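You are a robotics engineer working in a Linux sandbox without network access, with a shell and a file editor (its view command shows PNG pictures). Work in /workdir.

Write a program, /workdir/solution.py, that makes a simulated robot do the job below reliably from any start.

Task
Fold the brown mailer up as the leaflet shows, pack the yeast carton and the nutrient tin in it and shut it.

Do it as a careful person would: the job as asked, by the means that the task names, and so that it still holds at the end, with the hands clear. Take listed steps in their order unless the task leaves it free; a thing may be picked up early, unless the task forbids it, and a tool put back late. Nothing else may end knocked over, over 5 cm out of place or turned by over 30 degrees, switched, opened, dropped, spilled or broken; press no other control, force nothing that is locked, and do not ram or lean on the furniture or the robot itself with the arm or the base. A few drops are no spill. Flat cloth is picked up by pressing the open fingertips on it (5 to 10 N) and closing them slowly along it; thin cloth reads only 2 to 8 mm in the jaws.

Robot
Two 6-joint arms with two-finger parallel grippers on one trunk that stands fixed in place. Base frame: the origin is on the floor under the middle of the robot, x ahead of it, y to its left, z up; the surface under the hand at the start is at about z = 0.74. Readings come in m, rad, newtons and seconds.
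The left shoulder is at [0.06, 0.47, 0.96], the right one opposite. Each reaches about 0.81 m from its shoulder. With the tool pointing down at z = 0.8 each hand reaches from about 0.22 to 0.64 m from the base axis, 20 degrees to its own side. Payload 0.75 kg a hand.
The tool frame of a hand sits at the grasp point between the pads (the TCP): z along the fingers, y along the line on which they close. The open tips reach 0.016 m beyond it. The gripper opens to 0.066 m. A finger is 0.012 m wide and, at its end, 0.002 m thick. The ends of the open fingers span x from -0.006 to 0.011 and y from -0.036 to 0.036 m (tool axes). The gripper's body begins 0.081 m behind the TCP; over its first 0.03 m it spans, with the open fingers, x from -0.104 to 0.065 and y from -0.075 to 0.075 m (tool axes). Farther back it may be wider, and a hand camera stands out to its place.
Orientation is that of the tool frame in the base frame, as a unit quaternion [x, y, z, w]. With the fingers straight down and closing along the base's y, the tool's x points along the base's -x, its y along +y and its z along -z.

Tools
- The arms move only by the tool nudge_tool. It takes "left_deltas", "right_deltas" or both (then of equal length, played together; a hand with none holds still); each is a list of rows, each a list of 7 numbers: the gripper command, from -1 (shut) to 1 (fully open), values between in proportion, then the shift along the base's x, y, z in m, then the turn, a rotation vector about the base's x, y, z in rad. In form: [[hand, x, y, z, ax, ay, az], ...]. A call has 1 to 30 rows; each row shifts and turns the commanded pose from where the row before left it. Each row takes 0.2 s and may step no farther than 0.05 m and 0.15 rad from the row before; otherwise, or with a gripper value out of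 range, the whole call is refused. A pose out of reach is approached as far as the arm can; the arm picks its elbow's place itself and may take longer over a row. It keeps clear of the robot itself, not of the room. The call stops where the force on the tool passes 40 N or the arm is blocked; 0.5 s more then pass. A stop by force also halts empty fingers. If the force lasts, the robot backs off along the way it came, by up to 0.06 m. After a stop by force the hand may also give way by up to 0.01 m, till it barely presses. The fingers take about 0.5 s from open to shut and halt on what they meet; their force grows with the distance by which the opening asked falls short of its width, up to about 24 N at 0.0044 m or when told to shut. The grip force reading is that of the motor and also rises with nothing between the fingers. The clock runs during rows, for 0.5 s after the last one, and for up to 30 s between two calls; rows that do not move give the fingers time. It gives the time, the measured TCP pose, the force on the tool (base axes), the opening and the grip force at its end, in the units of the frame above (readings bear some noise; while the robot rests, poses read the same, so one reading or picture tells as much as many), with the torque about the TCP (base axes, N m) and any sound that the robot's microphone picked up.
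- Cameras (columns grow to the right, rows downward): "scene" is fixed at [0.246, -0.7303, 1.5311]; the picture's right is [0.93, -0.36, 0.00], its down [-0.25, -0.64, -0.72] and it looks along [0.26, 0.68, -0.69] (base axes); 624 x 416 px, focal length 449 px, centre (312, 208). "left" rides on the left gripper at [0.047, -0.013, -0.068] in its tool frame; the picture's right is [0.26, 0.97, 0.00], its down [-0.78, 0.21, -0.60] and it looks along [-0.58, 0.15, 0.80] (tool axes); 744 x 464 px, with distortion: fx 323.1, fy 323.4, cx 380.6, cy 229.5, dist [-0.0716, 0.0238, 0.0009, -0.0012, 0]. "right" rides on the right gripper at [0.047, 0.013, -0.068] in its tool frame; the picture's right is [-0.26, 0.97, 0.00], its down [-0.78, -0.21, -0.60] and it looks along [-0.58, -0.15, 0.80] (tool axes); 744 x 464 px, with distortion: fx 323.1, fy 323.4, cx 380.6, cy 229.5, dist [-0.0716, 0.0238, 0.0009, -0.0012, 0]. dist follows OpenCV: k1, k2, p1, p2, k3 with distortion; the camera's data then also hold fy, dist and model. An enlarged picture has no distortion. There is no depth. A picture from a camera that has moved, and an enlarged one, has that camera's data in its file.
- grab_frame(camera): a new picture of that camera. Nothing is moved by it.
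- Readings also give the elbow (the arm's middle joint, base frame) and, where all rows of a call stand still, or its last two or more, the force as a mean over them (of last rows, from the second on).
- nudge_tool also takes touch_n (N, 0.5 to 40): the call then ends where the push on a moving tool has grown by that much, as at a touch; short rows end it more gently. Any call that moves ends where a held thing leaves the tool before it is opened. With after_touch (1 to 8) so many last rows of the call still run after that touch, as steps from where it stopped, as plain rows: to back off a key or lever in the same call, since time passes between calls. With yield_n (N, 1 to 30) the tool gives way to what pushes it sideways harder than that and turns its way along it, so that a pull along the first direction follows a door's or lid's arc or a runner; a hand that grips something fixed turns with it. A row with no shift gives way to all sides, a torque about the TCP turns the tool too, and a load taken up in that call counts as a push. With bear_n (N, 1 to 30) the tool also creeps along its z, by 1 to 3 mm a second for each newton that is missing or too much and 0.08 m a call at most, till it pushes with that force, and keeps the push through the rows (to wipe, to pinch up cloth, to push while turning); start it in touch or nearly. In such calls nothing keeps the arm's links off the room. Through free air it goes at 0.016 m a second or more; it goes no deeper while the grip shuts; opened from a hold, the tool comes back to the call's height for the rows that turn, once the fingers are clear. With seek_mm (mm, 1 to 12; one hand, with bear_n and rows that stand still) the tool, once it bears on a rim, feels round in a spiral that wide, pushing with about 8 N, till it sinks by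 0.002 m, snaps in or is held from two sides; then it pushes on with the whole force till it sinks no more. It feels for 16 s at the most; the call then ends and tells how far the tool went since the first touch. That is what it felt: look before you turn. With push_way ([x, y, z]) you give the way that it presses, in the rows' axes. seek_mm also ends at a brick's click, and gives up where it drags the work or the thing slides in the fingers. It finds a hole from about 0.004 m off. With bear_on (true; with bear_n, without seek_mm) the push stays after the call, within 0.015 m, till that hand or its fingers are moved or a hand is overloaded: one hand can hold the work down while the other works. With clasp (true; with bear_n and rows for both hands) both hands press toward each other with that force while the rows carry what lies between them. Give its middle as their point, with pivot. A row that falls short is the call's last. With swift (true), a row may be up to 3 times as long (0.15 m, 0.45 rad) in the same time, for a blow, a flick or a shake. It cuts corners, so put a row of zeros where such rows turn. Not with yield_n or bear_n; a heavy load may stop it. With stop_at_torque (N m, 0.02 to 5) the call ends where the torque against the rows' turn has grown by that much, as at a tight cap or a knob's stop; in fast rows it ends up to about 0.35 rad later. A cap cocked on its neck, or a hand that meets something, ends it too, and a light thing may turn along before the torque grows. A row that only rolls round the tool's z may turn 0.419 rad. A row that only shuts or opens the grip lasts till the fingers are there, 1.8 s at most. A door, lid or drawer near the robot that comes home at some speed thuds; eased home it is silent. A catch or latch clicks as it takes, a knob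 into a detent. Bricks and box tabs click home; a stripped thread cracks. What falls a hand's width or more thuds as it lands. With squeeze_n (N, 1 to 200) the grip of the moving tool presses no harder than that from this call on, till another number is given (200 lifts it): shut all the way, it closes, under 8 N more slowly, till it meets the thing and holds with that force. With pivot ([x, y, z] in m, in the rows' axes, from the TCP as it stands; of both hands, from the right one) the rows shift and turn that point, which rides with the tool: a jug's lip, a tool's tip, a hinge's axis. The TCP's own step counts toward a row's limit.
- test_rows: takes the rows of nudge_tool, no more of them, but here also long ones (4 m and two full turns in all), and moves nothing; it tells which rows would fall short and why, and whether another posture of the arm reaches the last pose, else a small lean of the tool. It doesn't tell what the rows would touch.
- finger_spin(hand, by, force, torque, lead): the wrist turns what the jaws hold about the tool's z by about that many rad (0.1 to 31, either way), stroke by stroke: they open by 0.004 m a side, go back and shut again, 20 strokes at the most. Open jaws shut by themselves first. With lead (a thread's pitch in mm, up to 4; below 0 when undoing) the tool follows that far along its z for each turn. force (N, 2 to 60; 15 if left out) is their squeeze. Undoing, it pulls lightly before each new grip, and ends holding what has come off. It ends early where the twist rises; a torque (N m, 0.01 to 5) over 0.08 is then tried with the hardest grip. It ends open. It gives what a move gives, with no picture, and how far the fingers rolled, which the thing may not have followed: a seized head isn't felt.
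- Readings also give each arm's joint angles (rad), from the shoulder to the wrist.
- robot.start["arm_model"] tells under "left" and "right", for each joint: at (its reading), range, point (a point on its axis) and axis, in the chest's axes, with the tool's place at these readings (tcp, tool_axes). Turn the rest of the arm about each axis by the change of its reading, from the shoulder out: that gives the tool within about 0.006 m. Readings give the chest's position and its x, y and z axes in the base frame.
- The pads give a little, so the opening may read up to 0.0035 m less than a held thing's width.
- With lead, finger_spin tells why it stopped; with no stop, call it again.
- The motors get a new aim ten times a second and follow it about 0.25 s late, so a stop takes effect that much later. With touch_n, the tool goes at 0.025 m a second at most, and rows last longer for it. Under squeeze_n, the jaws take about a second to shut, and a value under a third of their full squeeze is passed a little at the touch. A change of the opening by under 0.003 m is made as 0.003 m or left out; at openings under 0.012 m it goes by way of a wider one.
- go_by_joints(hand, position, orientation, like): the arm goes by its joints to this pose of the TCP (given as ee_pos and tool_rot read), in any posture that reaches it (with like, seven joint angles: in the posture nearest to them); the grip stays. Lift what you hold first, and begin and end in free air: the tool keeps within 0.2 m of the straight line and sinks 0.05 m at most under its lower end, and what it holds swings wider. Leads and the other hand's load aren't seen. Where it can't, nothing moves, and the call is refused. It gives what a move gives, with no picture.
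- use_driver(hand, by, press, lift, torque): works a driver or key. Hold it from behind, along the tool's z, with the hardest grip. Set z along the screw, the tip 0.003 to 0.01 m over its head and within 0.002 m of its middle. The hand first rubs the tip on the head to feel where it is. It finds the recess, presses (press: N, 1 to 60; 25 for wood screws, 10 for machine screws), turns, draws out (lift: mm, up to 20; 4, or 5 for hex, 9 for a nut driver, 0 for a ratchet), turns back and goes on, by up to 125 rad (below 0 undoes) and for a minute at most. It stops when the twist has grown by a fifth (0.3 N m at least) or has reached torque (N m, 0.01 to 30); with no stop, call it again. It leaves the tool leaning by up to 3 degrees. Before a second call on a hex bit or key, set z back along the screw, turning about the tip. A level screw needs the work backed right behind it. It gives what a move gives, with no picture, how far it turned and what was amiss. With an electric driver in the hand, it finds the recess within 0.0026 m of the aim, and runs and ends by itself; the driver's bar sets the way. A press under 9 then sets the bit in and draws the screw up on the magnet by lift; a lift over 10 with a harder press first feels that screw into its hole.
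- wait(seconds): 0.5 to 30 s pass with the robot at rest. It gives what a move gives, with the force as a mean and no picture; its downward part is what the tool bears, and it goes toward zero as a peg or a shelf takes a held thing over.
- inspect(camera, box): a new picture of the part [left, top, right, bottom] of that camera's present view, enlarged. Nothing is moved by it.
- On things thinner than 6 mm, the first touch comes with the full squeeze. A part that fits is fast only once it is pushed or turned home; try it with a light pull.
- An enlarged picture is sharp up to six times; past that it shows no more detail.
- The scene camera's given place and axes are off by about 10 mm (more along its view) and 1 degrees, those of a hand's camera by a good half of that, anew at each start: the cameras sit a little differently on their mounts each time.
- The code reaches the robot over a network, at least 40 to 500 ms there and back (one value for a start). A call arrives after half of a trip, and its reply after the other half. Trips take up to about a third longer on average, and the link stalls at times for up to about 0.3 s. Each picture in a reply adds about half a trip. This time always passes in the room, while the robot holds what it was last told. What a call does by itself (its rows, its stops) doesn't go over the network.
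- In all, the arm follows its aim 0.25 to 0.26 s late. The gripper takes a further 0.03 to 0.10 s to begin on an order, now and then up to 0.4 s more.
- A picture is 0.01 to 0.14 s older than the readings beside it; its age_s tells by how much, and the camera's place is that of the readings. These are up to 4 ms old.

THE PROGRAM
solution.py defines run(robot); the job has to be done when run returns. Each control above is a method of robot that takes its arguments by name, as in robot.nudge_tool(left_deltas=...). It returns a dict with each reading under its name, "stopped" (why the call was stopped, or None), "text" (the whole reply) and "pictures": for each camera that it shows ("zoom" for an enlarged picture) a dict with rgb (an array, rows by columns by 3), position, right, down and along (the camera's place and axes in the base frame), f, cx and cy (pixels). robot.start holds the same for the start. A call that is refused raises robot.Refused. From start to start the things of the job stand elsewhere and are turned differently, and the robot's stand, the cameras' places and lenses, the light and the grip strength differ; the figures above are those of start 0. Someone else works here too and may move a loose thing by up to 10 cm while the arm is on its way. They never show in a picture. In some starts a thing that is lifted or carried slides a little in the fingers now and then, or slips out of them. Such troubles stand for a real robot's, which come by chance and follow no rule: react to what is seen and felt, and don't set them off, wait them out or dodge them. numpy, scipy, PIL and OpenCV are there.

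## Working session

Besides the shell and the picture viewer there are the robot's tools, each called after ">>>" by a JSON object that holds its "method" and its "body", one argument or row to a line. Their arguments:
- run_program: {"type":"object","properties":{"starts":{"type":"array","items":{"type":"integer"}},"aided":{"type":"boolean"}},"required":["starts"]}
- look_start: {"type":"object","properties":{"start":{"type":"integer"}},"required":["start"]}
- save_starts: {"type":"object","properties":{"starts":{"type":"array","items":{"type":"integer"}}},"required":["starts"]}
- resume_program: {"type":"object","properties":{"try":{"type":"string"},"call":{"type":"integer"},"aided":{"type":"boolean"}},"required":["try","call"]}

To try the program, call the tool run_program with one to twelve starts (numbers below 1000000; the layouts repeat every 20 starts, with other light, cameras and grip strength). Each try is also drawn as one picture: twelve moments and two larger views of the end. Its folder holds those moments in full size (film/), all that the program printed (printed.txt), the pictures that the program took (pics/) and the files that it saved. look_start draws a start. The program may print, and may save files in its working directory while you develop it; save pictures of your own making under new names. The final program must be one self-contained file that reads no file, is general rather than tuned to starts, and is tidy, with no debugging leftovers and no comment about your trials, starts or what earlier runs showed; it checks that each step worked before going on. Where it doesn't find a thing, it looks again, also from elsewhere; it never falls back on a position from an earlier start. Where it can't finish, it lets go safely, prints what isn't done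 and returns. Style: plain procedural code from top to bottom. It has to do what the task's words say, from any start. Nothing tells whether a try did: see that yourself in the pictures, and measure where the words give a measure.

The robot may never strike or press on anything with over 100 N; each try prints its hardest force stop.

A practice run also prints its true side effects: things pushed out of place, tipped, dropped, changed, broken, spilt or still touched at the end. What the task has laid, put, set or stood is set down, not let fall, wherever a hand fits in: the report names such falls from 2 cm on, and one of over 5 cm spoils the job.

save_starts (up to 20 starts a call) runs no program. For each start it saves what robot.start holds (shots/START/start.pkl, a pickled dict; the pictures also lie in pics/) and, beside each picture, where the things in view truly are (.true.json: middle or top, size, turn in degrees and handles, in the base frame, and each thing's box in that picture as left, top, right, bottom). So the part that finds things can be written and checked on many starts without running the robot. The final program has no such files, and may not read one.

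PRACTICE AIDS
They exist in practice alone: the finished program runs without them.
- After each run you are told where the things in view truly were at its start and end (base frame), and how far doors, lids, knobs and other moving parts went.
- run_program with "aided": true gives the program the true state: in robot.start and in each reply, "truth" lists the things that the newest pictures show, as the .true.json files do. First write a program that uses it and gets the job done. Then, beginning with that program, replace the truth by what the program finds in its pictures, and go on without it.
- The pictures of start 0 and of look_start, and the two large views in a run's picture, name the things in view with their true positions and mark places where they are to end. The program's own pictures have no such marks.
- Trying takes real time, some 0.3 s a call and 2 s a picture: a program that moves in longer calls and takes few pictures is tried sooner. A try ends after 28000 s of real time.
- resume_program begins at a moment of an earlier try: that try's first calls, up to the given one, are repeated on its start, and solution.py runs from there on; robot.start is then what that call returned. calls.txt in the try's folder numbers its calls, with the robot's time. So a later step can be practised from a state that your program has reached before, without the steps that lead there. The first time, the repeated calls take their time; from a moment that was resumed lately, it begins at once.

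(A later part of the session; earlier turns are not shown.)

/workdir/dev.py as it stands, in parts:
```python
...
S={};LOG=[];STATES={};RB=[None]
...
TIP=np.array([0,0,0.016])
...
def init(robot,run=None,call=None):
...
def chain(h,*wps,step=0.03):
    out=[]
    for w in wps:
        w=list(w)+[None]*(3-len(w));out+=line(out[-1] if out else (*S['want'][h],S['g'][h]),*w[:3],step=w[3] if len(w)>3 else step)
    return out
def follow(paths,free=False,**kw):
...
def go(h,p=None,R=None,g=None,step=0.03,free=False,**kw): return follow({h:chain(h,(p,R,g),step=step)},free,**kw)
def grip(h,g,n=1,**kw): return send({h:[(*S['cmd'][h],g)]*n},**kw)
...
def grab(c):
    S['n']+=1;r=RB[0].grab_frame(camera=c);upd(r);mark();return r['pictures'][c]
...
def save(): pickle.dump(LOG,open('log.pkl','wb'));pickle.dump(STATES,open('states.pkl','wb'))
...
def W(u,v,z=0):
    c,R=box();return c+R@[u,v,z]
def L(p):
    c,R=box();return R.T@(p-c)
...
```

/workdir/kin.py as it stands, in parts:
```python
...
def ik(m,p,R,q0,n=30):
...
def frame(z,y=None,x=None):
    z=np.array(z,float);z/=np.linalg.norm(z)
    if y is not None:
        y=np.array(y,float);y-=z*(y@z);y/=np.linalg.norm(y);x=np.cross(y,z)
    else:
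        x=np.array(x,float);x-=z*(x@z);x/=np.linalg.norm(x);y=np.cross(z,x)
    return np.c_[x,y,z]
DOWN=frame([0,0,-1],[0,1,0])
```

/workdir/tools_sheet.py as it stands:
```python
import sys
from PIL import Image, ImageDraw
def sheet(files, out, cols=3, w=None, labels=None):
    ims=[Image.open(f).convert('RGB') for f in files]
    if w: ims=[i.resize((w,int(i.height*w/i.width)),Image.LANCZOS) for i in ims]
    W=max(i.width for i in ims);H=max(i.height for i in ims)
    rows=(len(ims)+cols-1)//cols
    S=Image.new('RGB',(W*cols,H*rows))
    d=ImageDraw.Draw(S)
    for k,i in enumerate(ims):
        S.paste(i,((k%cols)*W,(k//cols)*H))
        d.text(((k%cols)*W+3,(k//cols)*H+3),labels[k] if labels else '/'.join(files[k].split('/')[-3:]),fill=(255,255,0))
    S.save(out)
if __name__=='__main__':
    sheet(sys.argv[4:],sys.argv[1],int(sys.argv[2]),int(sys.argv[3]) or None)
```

>>> {"method": "resume_program", "body": {
  "try": "runs/015_start8",
  "call": 47,
  "aided": true
}}

```text
start 8: the program ran to its end; ended at 384 s after 56 calls; force stops 0; side effects: refill is still touched; picture: runs/016_start8/film.png
truly, at the start (base frame, m): brown mailer middle [0.305, -0.081, 0.741], turned -76.0 degrees; yeast carton middle [0.403, 0.32, 0.749], turned -151.0 degrees; brown mailer inside top [0.309, -0.08, 0.743], turned -76.0 degrees; nutrient tin middle [0.398, -0.376, 0.749], turned -137.0 degrees; brown mailer left back ear middle [0.364, 0.055, 0.741], turned to 0.0 degrees (shut 90.0, open 0.0); brown mailer left inner wall middle [0.257, 0.104, 0.741], turned to 0.0 degrees (shut 90.0, open 0.0); brown mailer left wall top middle [0.266, 0.072, 0.741], turned to 0.0 degrees (shut 90.0, open 0.0); brown mailer left outer wall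 middle [0.274, 0.039, 0.741], turned to 0.0 degrees (shut 90.0, open 0.0); brown mailer right inner wall middle [0.352, -0.267, 0.741], turned to 0.0 degrees (shut 90.0, open 0.0); brown mailer left lid wing middle [0.457, 0.066, 0.741], turned to 0.0 degrees (shut 90.0, open 0.0); brown mailer right wall top middle [0.344, -0.234, 0.741], turned to 0.0 degrees (shut 90.0, open 0.0); brown mailer right outer wall middle [0.336, -0.201, 0.741], turned to 0.0 degrees (shut 90.0, open 0.0); brown mailer right back ear middle [0.422, -0.173, 0.741], turned to 0.0 degrees (shut 90.0, open 0.0); brown mailer right front ear middle [0.246, -0.218, 0.741], turned to -0.0 degrees (shut 90.0, open 0.0); brown mailer back wall middle [0.394, -0.059, 0.741], turned to -0.0 degrees (shut 90.0, open 0.0); brown mailer left front ear middle [0.188, 0.01, 0.741], turned to -0.0 degrees (shut 90.0, open 0.0)
truly, at the end (base frame, m): brown mailer middle [0.304, -0.078, 0.741], turned -75.0 degrees; yeast carton middle [0.403, 0.32, 0.749], turned -151.0 degrees; brown mailer inside top [0.308, -0.077, 0.743], turned -75.0 degrees; nutrient tin middle [0.398, -0.376, 0.749], turned -137.0 degrees; brown mailer left outer wall middle [0.273, 0.042, 0.741], turned to 0.0 degrees (shut 90.0, open 0.0); brown mailer right inner wall middle [0.343, -0.226, 0.772], turned to 92.5 degrees (shut 90.0, open 0.0); brown mailer left wall top middle [0.264, 0.074, 0.741], turned to -0.0 degrees (shut 90.0, open 0.0); brown mailer left back ear middle [0.362, 0.058, 0.741], turned to 0.0 degrees (shut 90.0, open 0.0); brown mailer right wall top middle [0.344, -0.231, 0.742], turned to 12.6 degrees (shut 90.0, open 0.0); brown mailer left front ear middle [0.187, 0.012, 0.741], turned to 0.0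 degrees (shut 90.0, open 0.0); brown mailer right outer wall middle [0.335, -0.198, 0.741], turned to -0.0 degrees (shut 90.0, open 0.0); brown mailer left inner wall middle [0.256, 0.107, 0.741], turned to 0.0 degrees (shut 90.0, open 0.0); brown mailer back wall middle [0.393, -0.055, 0.741], turned to 0.0 degrees (shut 90.0, open 0.0); brown mailer front wall middle [0.215, -0.101, 0.742], turned to 0.0 degrees (shut 90.0, open 0.0); brown mailer right back ear middle [0.422, -0.169, 0.742], turned to -0.0 degrees (shut 90.0, open 0.0); brown mailer right front ear middle [0.246, -0.215, 0.742], turned to -0.0 degrees (shut 90.0, open 0.0)
truly, parts that move: brown mailer left back ear turns from 90 (shut) to 0 (open) degrees: 0 at the start, 0 to 0 on the way, 0 at the end; brown mailer left inner wall turns from 90 (shut) to 0 (open) degrees: 0 at the start, 0 to 0 on the way, 0 at the end; brown mailer left wall top turns from 90 (shut) to 0 (open) degrees: 0 at the start, 0 to 0 on the way, -0 at the end; brown mailer left outer wall turns from 90 (shut) to 0 (open) degrees: 0 at the start, 0 to 0 on the way, 0 at the end; brown mailer right inner wall turns from 90 (shut) to 0 (open) degrees: 0 at the start, 0 to 154.2 on the way, 92.5 at the end; brown mailer left lid wing turns from 90 (shut) to 0 (open) degrees: 0 at the start, 0 to 0 on the way, 0 at the end; brown mailer right wall top turns from 90 (shut) to 0 (open) degrees: 0 at the start, 0 to 25.9 on the way, 12.6 at the end; brown mailer right outer wall turns from 90 (shut) to 0 (open) degrees: 0 at the start, 0 to 0.5 on the way, -0 at the end
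at 110 hold 0 #51 r[  -1 -152   42][-7 -9  4]g0/17 riw=101.2 rwt=7.9 @[0.304, -0.079] -75 t0
free #53 r[  -2 -219   73][-1  0 -9]g0/17 riw=55.6 rwt=2.0 @[0.304, -0.079] -75 t0
at 110 hold 0 #57 r[  -1 -153   42][-6 -8  3]g0/17 riw=100.6 rwt=8.0 @[0.304, -0.079] -75 t0
free #59 r[   0 -217   75][-2 -1 -8]g0/16 riw=57.1 rwt=2.0 @[0.304, -0.079] -75 t0
at 110 hold 10 #64 r[   0 -152   42][-6 -8  4]g0/17 riw=101.9 rwt=7.6 @[0.304, -0.079] -75 t0
free #66 r[  -1 -216   76][-1  0 -8]g0/17 riw=59.5 row=0.5 rwt=2.0 @[0.304, -0.079] -75 t0
at 110 hold 30 #71 r[   0 -152   41][-7 -9  3]g0/17 riw=101.9 rwt=7.8 @[0.304, -0.079] -75 t0
free #73 r[   1 -213   74][-2  0 -8]g0/17 riw=59.5 rwt=1.1 @[0.304, -0.079] -75 t0
at 110 hold 120 #81 r[  -2 -153   44][-6 -8  3]g0/17 riw=100.9 rwt=7.4 @[0.304, -0.078] -75 t0
free #83 r[  -2 -213   76][-1  0 -9]g0/16 riw=59.5 rwt=2.0 @[0.304, -0.078] -75 t0
at 178 hold 0 #87 r[   0 -122    7][ -6 -10  11]g0/17 riw=154.2 rwt=25.8 @[0.304, -0.078] -75 t0
free #89 r[   3 -212   75][-2  1 -8]g0/16 riw=85.5 rwt=10.6 @[0.304, -0.078] -75 t0
at 178 hold 30 #94 r[  -1 -121    7][-7 -9  7]g0/16 riw=154.1 rwt=25.8 @[0.304, -0.078] -75 t0
free #96 r[  -1 -177   84][-1  0 -8]g0/17 riw=92.4 rwt=12.6 @[0.304, -0.078] -75 t0
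at 184 hold 30 #101 r[   1 -123    7][ -9 -12  15]g0/17 riw=154.1 rwt=25.9 @[0.304, -0.078] -75 t0
free #103 r[   2 -170   83][-3  1 -8]g0/17 riw=92.5 rwt=12.6 @[0.304, -0.078] -75 t0
```

```bash
cd /workdir
python3 -c "
import json
for s in range(20):
    d=json.load(open('shots/%d/pics/000_scene.true.json'%s));T={}
    for c in('scene','left','right'):
        d=json.load(open('shots/%d/pics/000_%s.true.json'%(s,c)));L=[v for v in d.values() if isinstance(v,list)][0]
        for t in L: T[t['name']]=t
    m=T.get('brown mailer',{});c=T.get('yeast carton',{});t=T.get('nutrient tin',{})
    print(s,m.get('centre',[0,0])[:2],m.get('yaw',0)+90,m.get('size'),c.get('centre',[0,0])[:2],c.get('yaw'),c.get('size'),t.get('centre',[0,0])[:2],t.get('size'),[(n,v.get('centre')) for n,v in T.items() if 'mailer' not in n and 'yeast' not in n and 'nutrient' not in n])
"; python3 -c "
import pickle;s=pickle.load(open('shots/15/start.pkl','rb'));print(s.keys());print(s['arm_model']['left']);print({k:v for k,v in s['pictures']['left'].items() if k!='rgb'})"
```

```text
0 [0.336, 0.055] -10.0 [0.186, 0.123, 0.003] [0.536, 0.36] -179.0 [0.085, 0.05, 0.018] [0.466, -0.263] [0.052, 0.052, 0.019] []
1 [0.279, -0.092] -24.0 [0.186, 0.123, 0.003] [0.313, 0.242] 77.0 [0.085, 0.05, 0.018] [0.228, -0.406] [0.052, 0.052, 0.019] []
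2 [0.333, -0.048] 38.0 [0.186, 0.123, 0.003] [0.574, 0.276] -111.0 [0.085, 0.05, 0.018] [0.333, -0.323] [0.052, 0.052, 0.019] []
3 [0.274, 0.115] -11.0 [0.186, 0.123, 0.003] [0.348, 0.427] 105.0 [0.085, 0.05, 0.018] [0.296, -0.227] [0.052, 0.052, 0.019] []
4 [0.342, 0.004] 25.0 [0.186, 0.123, 0.003] [0.375, 0.361] -29.0 [0.085, 0.05, 0.018] [0.36, -0.313] [0.052, 0.052, 0.019] []
5 [0.332, 0.095] 2.0 [0.186, 0.123, 0.003] [0.532, 0.331] -99.0 [0.085, 0.05, 0.018] [0.427, -0.234] [0.052, 0.052, 0.019] []
6 [0.327, -0.086] 0.0 [0.186, 0.123, 0.003] [0.403, 0.198] 10.0 [0.085, 0.05, 0.018] [0.498, -0.334] [0.052, 0.052, 0.019] []
7 [0.268, 0.021] 27.0 [0.186, 0.123, 0.003] [0.405, 0.316] 141.0 [0.085, 0.05, 0.018] [0.317, -0.276] [0.052, 0.052, 0.019] []
8 [0.305, -0.081] 14.0 [0.186, 0.123, 0.003] [0.403, 0.32] -151.0 [0.085, 0.05, 0.018] [0.398, -0.376] [0.052, 0.052, 0.019] []
9 [0.287, 0.046] -2.0 [0.186, 0.123, 0.003] [0.367, 0.333] -162.0 [0.085, 0.05, 0.018] [0.39, -0.392] [0.052, 0.052, 0.019] []
10 [0.269, 0.001] 1.0 [0.186, 0.123, 0.003] [0.428, 0.313] -61.0 [0.085, 0.05, 0.018] [0.35, -0.369] [0.052, 0.052, 0.019] []
11 [0.368, 0.081] 43.0 [0.186, 0.123, 0.003] [0.334, 0.341] -50.0 [0.085, 0.05, 0.018] [0.303, -0.418] [0.052, 0.052, 0.019] []
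12 [0.354, 0.1] 15.0 [0.186, 0.123, 0.003] [0.458, 0.348] -28.0 [0.085, 0.05, 0.018] [0.407, -0.218] [0.052, 0.052, 0.019] []
13 [0.277, -0.053] 8.0 [0.186, 0.123, 0.003] [0.363, 0.313] 116.0 [0.085, 0.05, 0.018] [0.371, -0.415] [0.052, 0.052, 0.019] []
14 [0.334, -0.014] -38.0 [0.186, 0.123, 0.003] [0.358, 0.333] -114.0 [0.085, 0.05, 0.018] [0.465, -0.308] [0.052, 0.052, 0.019] []
15 [0.3, 0.035] -2.0 [0.186, 0.123, 0.003] [0.483, 0.268] -31.0 [0.085, 0.05, 0.018] [0.393, -0.273] [0.052, 0.052, 0.019] []
16 [0.328, -0.085] 16.0 [0.186, 0.123, 0.003] [0.287, 0.336] -42.0 [0.085, 0.05, 0.018] [0.215, -0.342] [0.052, 0.052, 0.019] []
17 [0.288, 0.029] 18.0 [0.186, 0.123, 0.003] [0.343, 0.436] 56.0 [0.085, 0.05, 0.018] [0.469, -0.165] [0.052, 0.052, 0.019] []
18 [0.313, -0.033] 30.0 [0.186, 0.123, 0.003] [0.396, 0.275] 107.0 [0.085, 0.05, 0.018] [0.278, -0.319] [0.052, 0.052, 0.019] []
19 [0.284, -0.024] 7.0 [0.186, 0.123, 0.003] [0.32, 0.316] -159.0 [0.085, 0.05, 0.018] [0.445, -0.204] [0.052, 0.052, 0.019] []
dict_keys(['stopped', 'text', 'time', 'left_ee_pos', 'left_tool_rot', 'left_force', 'left_moment', 'left_finger_gap', 'left_finger_force', 'left_joint angles', 'left_elbow', 'right_ee_pos', 'right_tool_rot', 'right_force', 'right_moment', 'right_finger_gap', 'right_finger_force', 'right_joint angles', 'right_elbow', 'chest position', 'chest axes', 'pictures', 'arm_model'])
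{'at': [0.70075, 0.10123, 0.0, 1.48946, 0.00105, 1.56364, 0.70005], 'range': [[-3.05433, 3.05433], [-1.81514, 1.22173], [0.0, 0.0], [0.03491, 3.10669], [-3.05433, 3.05433], [-1.8326, 2.19911], [-3.05433, 3.05433]], 'point': [[0.06, 0.47, -0.048], [0.06, 0.47, 0.0], [0.06, 0.47, 0.0], [0.1285, 0.4122, 0.2924], [0.2813, 0.2833, 0.2885], [0.3577, 0.2188, 0.2865], [0.3566, 0.2196, 0.1817]], 'axis': [[0.0, 0.0, -1.0], [0.6448, 0.7643, 0.0], [0.0, 0.0, 0.0], [0.6448, 0.7643, 0.0], [-0.7642, 0.6447, 0.02], [0.6448, 0.7643, -0.001], [0.0104, -0.0075, 0.9999]], 'slides': [False, False, False, False, False, False, False], 'tcp': [0.3557, 0.2203, 0.0867], 'tool_axes': [[-1.0, -0.0001, 0.0096], [0.0, 1.0, 0.0075], [-0.0096, 0.0075, -0.9999]]}
{'position': array([0.3087, 0.2076, 1.1147]), 'right': array([-0.2563,  0.9665,  0.0104]), 'down': array([0.7819, 0.2009, 0.5901]), 'along': array([ 0.5683,  0.1593, -0.8073]), 'f': 323.1, 'cx': 380.6, 'cy': 229.5, 'fy': 323.4, 'dist': array([-0.0716,  0.0238,  0.0009, -0.0012,  0.    ]), 'model': 'radial', 'age_s': 0.048}
```

```bash
cd /workdir && cat > solution.py <<'E'
import sys; sys.path.insert(0,'/workdir')
from dev import *
def run(robot):
    init(robot)
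    rng=np.random.default_rng(1);data=[]
    PARK={'left':[0.28,0.36,0.98],'right':[0.25,-0.36,1.03]}
    follow({h:chain(h,(PARK[h],DOWN)) for h in H},True)
    data.append(('scene',grab('scene'),dict(S['r']),dict(S['truth'])))
    for h,s in (('left',1),('right',-1)):
        m=S['M'][h];n=0
        while n<14:
            p=W(rng.uniform(-0.06,0.12),s*rng.uniform(-0.02,0.2),rng.uniform(0.05,0.15))
            az=np.radians(rng.uniform(-100,100));look=np.array([np.cos(az),np.sin(az),0])
            ta=rng.uniform(-np.pi,np.pi);t=np.radians(rng.uniform(0,35))
            R=frame([np.cos(ta)*np.sin(t),np.sin(ta)*np.sin(t),-np.cos(t)],x=-look)
            q,e=ik(m,p-R@TIP,R,S['q'][h],60)
            if e>1e-4 or (q<m['rng'][:,0]+0.1).any() or (q>m['rng'][:,1]-0.1).any() or q[2]>2.6 or abs(q[4])<0.5: continue
            c=p+R@[0.047,0,-0.084];a=R@[-0.58,s*0.15,0.8]
            if a[2]>-0.6 or (p-0.15*R[:,2])[0]<0.22: continue
            hit=L(c+a*(0.74-c[2])/a[2])
            if not(-0.05<hit[0]<0.2 and abs(hit[1])<0.1): continue
            go(h,p,R,free=True,step=0.04);grip(h,1,2);n+=1
            data.append((h,grab(h),dict(S['r']),dict(S['truth'])))
            if n==14:
                for g in (0.3,-0.4,-1):
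                    grip(h,g,4);data.append((h,grab(h),dict(S['r']),dict(S['truth'])))
        follow({h:chain(h,(p+[0,0,0.1],),(PARK[h],DOWN,1))},True)
    pickle.dump((S['M'],data),open('data.pkl','wb'));save()
E
```

```text
(no output)
```

>>> {"method": "run_program", "body": {
  "starts": [15,9],
  "aided": true
}}

```text
start 15: the program ran to its end; ended at 135 s after 100 calls; force stops 0; side effects: none; picture: runs/017_start15/film.png
truly, at the start (base frame, m): brown mailer middle [0.3, 0.035, 0.741], turned -92.0 degrees; yeast carton middle [0.483, 0.268, 0.749], turned -31.0 degrees; brown mailer inside top [0.304, 0.035, 0.743], turned -92.0 degrees; nutrient tin middle [0.393, -0.273, 0.749], turned 162.0 degrees; brown mailer right back ear middle [0.385, -0.086, 0.741], turned to 0.0 degrees (shut 90.0, open 0.0); brown mailer right outer wall middle [0.294, -0.089, 0.741], turned to 0.0 degrees (shut 90.0, open 0.0); brown mailer right wall top middle [0.293, -0.123, 0.741], turned to 0.0 degrees (shut 90.0, open 0.0); brown mailer right inner wall middle [0.292, -0.156, 0.741], turned to 0.0 degrees (shut 90.0, open 0.0); brown mailer right front ear middle [0.204, -0.079, 0.741], turned to -0.0 degrees (shut 90.0, open 0.0); brown mailer right lid wing middle [0.479, -0.077, 0.741], turned to 0.0 degrees (shut 90.0, open 0.0); brown mailer back wall middle [0.392, 0.031, 0.741], turned to -0.0 degrees (shut 90.0, open 0.0); brown mailer left inner wall middle [0.308, 0.226, 0.741], turned to 0.0 degrees (shut 90.0, open 0.0); brown mailer left wall top middle [0.306, 0.193, 0.741], turned to 0.0 degrees (shut 90.0, open 0.0); brown mailer left outer wall middle [0.305, 0.159, 0.741], turned to 0.0 degrees (shut 90.0,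 open 0.0); brown mailer left back ear middle [0.395, 0.148, 0.741], turned to 0.0 degrees (shut 90.0, open 0.0); brown mailer lid middle [0.482, 0.027, 0.741], turned to -0.0 degrees (shut 90.0, open 0.0)
truly, at the end (base frame, m): brown mailer middle [0.3, 0.035, 0.741], turned -92.0 degrees; yeast carton middle [0.483, 0.268, 0.749], turned -31.0 degrees; brown mailer inside top [0.304, 0.035, 0.743], turned -92.0 degrees; nutrient tin middle [0.393, -0.273, 0.749], turned 162.0 degrees; brown mailer left inner wall middle [0.308, 0.226, 0.741], turned to 0.0 degrees (shut 90.0, open 0.0); brown mailer left wall top middle [0.306, 0.193, 0.741], turned to 0.0 degrees (shut 90.0, open 0.0); brown mailer left outer wall middle [0.305, 0.159, 0.741], turned to 0.0 degrees (shut 90.0, open 0.0); brown mailer left front ear middle [0.214, 0.156, 0.741], turned to -0.0 degrees (shut 90.0, open 0.0); brown mailer left back ear middle [0.395, 0.148, 0.741], turned to 0.0 degrees (shut 90.0, open 0.0); brown mailer right inner wall middle [0.292, -0.156, 0.741], turned to 0.0 degrees (shut 90.0, open 0.0); brown mailer right wall top middle [0.293, -0.123, 0.741], turned to 0.0 degrees (shut 90.0, open 0.0); brown mailer left lid wing middle [0.487, 0.132, 0.741], turned to 0.0 degrees (shut 90.0, open 0.0); brown mailer right outer wall middle [0.294, -0.089, 0.741], turned to 0.0 degrees (shut 90.0, open 0.0); brown mailer front wall middle [0.208, 0.039, 0.741], turned to 0.0 degrees (shut 90.0, open 0.0); brown mailer right front ear middle [0.204, -0.079, 0.741], turned to -0.0 degrees (shut 90.0, open 0.0); brown mailer back wall middle [0.392, 0.031, 0.741], turned to -0.0 degrees (shut 90.0, open 0.0)
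truly, parts that move: brown mailer right back ear turns from 90 (shut) to 0 (open) degrees: 0 at the start, 0 to 0 on the way, 0 at the end; brown mailer right outer wall turns from 90 (shut) to 0 (open) degrees: 0 at the start, 0 to 0 on the way, 0 at the end; brown mailer right wall top turns from 90 (shut) to 0 (open) degrees: 0 at the start, 0 to 0 on the way, 0 at the end; brown mailer right inner wall turns from 90 (shut) to 0 (open) degrees: 0 at the start, 0 to 0 on the way, 0 at the end; brown mailer right front ear turns from 90 (shut) to 0 (open) degrees: -0 at the start, -0 to -0 on the way, -0 at the end; brown mailer right lid wing turns from 90 (shut) to 0 (open) degrees: 0 at the start, 0 to 0 on the way, 0 at the end; brown mailer back wall turns from 90 (shut) to 0 (open) degrees: -0 at the start, -0 to -0 on the way, -0 at the end; brown mailer left inner wall turns from 90 (shut) to 0 (open) degrees: 0 at the start, 0 to 0 on the way, 0 at the end

start 9: the program ran to its end; ended at 128 s after 100 calls; force stops 0; side effects: none; picture: runs/017_start9/film.png
truly, at the start (base frame, m): brown mailer middle [0.287, 0.046, 0.741], turned -92.0 degrees; yeast carton middle [0.367, 0.333, 0.749], turned -162.0 degrees; brown mailer inside top [0.291, 0.045, 0.743], turned -92.0 degrees; nutrient tin middle [0.39, -0.392, 0.749], turned 67.0 degrees; brown mailer left outer wall middle [0.29, 0.17, 0.741], turned to 0.0 degrees (shut 90.0, open 0.0); brown mailer left wall top middle [0.291, 0.203, 0.741], turned to 0.0 degrees (shut 90.0, open 0.0); brown mailer left inner wall middle [0.292, 0.237, 0.741], turned to 0.0 degrees (shut 90.0, open 0.0); brown mailer left back ear middle [0.38, 0.16, 0.741], turned to 0.0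 degrees (shut 90.0, open 0.0); brown mailer right outer wall middle [0.283, -0.078, 0.741], turned to 0.0 degrees (shut 90.0, open 0.0); brown mailer right wall top middle [0.282, -0.112, 0.741], turned to 0.0 degrees (shut 90.0, open 0.0); brown mailer right inner wall middle [0.282, -0.146, 0.741], turned to 0.0 degrees (shut 90.0, open 0.0); brown mailer left front ear middle [0.199, 0.165, 0.741], turned to -0.0 degrees (shut 90.0, open 0.0); brown mailer right front ear middle [0.193, -0.069, 0.741], turned to -0.0 degrees (shut 90.0, open 0.0); brown mailer right back ear middle [0.374, -0.074, 0.741], turned to 0.0 degrees (shut 90.0, open 0.0); brown mailer back wall middle [0.379, 0.043, 0.741], turned to -0.0 degrees (shut 90.0, open 0.0); brown mailer left lid wing middle [0.473, 0.145, 0.741], turned to 0.0 degrees (shut 90.0, open 0.0)
truly, at the end (base frame, m): brown mailer middle [0.287, 0.046, 0.741], turned -92.0 degrees; yeast carton middle [0.367, 0.333, 0.749], turned -162.0 degrees; nutrient tin middle [0.39, -0.392, 0.749], turned 67.0 degrees; brown mailer left inner wall middle [0.292, 0.237, 0.741], turned to 0.0 degrees (shut 90.0, open 0.0); brown mailer left wall top middle [0.291, 0.203, 0.741], turned to 0.0 degrees (shut 90.0, open 0.0); brown mailer left outer wall middle [0.29, 0.17, 0.741], turned to 0.0 degrees (shut 90.0, open 0.0); brown mailer left front ear middle [0.199, 0.165, 0.741], turned to -0.0 degrees (shut 90.0, open 0.0); brown mailer left back ear middle [0.38, 0.16, 0.741], turned to 0.0 degrees (shut 90.0, open 0.0); brown mailer right inner wall middle [0.282, -0.146, 0.741], turned to 0.0 degrees (shut 90.0, open 0.0); brown mailer left lid wing middle [0.473, 0.145, 0.741], turned to 0.0 degrees (shut 90.0,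 open 0.0); brown mailer right wall top middle [0.282, -0.112, 0.741], turned to 0.0 degrees (shut 90.0, open 0.0); brown mailer front wall middle [0.195, 0.048, 0.741], turned to 0.0 degrees (shut 90.0, open 0.0); brown mailer back wall middle [0.379, 0.043, 0.741], turned to -0.0 degrees (shut 90.0, open 0.0); brown mailer right outer wall middle [0.283, -0.078, 0.741], turned to 0.0 degrees (shut 90.0, open 0.0); brown mailer right front ear middle [0.193, -0.069, 0.741], turned to -0.0 degrees (shut 90.0, open 0.0); brown mailer right back ear middle [0.374, -0.074, 0.741], turned to 0.0 degrees (shut 90.0, open 0.0)
truly, parts that move: brown mailer left outer wall turns from 90 (shut) to 0 (open) degrees: 0 at the start, 0 to 0 on the way, 0 at the end; brown mailer left wall top turns from 90 (shut) to 0 (open) degrees: 0 at the start, 0 to 0 on the way, 0 at the end; brown mailer left inner wall turns from 90 (shut) to 0 (open) degrees: 0 at the start, 0 to 0 on the way, 0 at the end; brown mailer left back ear turns from 90 (shut) to 0 (open) degrees: 0 at the start, 0 to 0 on the way, 0 at the end; brown mailer right outer wall turns from 90 (shut) to 0 (open) degrees: 0 at the start, 0 to 0 on the way, 0 at the end; brown mailer right wall top turns from 90 (shut) to 0 (open) degrees: 0 at the start, 0 to 0 on the way, 0 at the end; brown mailer right inner wall turns from 90 (shut) to 0 (open) degrees: 0 at the start, 0 to 0 on the way, 0 at the end; brown mailer left front ear turns from 90 (shut) to 0 (open) degrees: -0 at the start, -0 to -0 on the way, -0 at the end
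```

```bash
cd /workdir && ls runs/017_start15/pics/*.png | wc -l && python3 tools_sheet.py v/s1.png 3 500 $(ls runs/017_start15/pics/*_left.png | sed -n '2p;4p;6p;15p;16p;18p') $(ls runs/017_start9/pics/*_right.png | sed -n '2p;4p;17p')
```

```text
38
```

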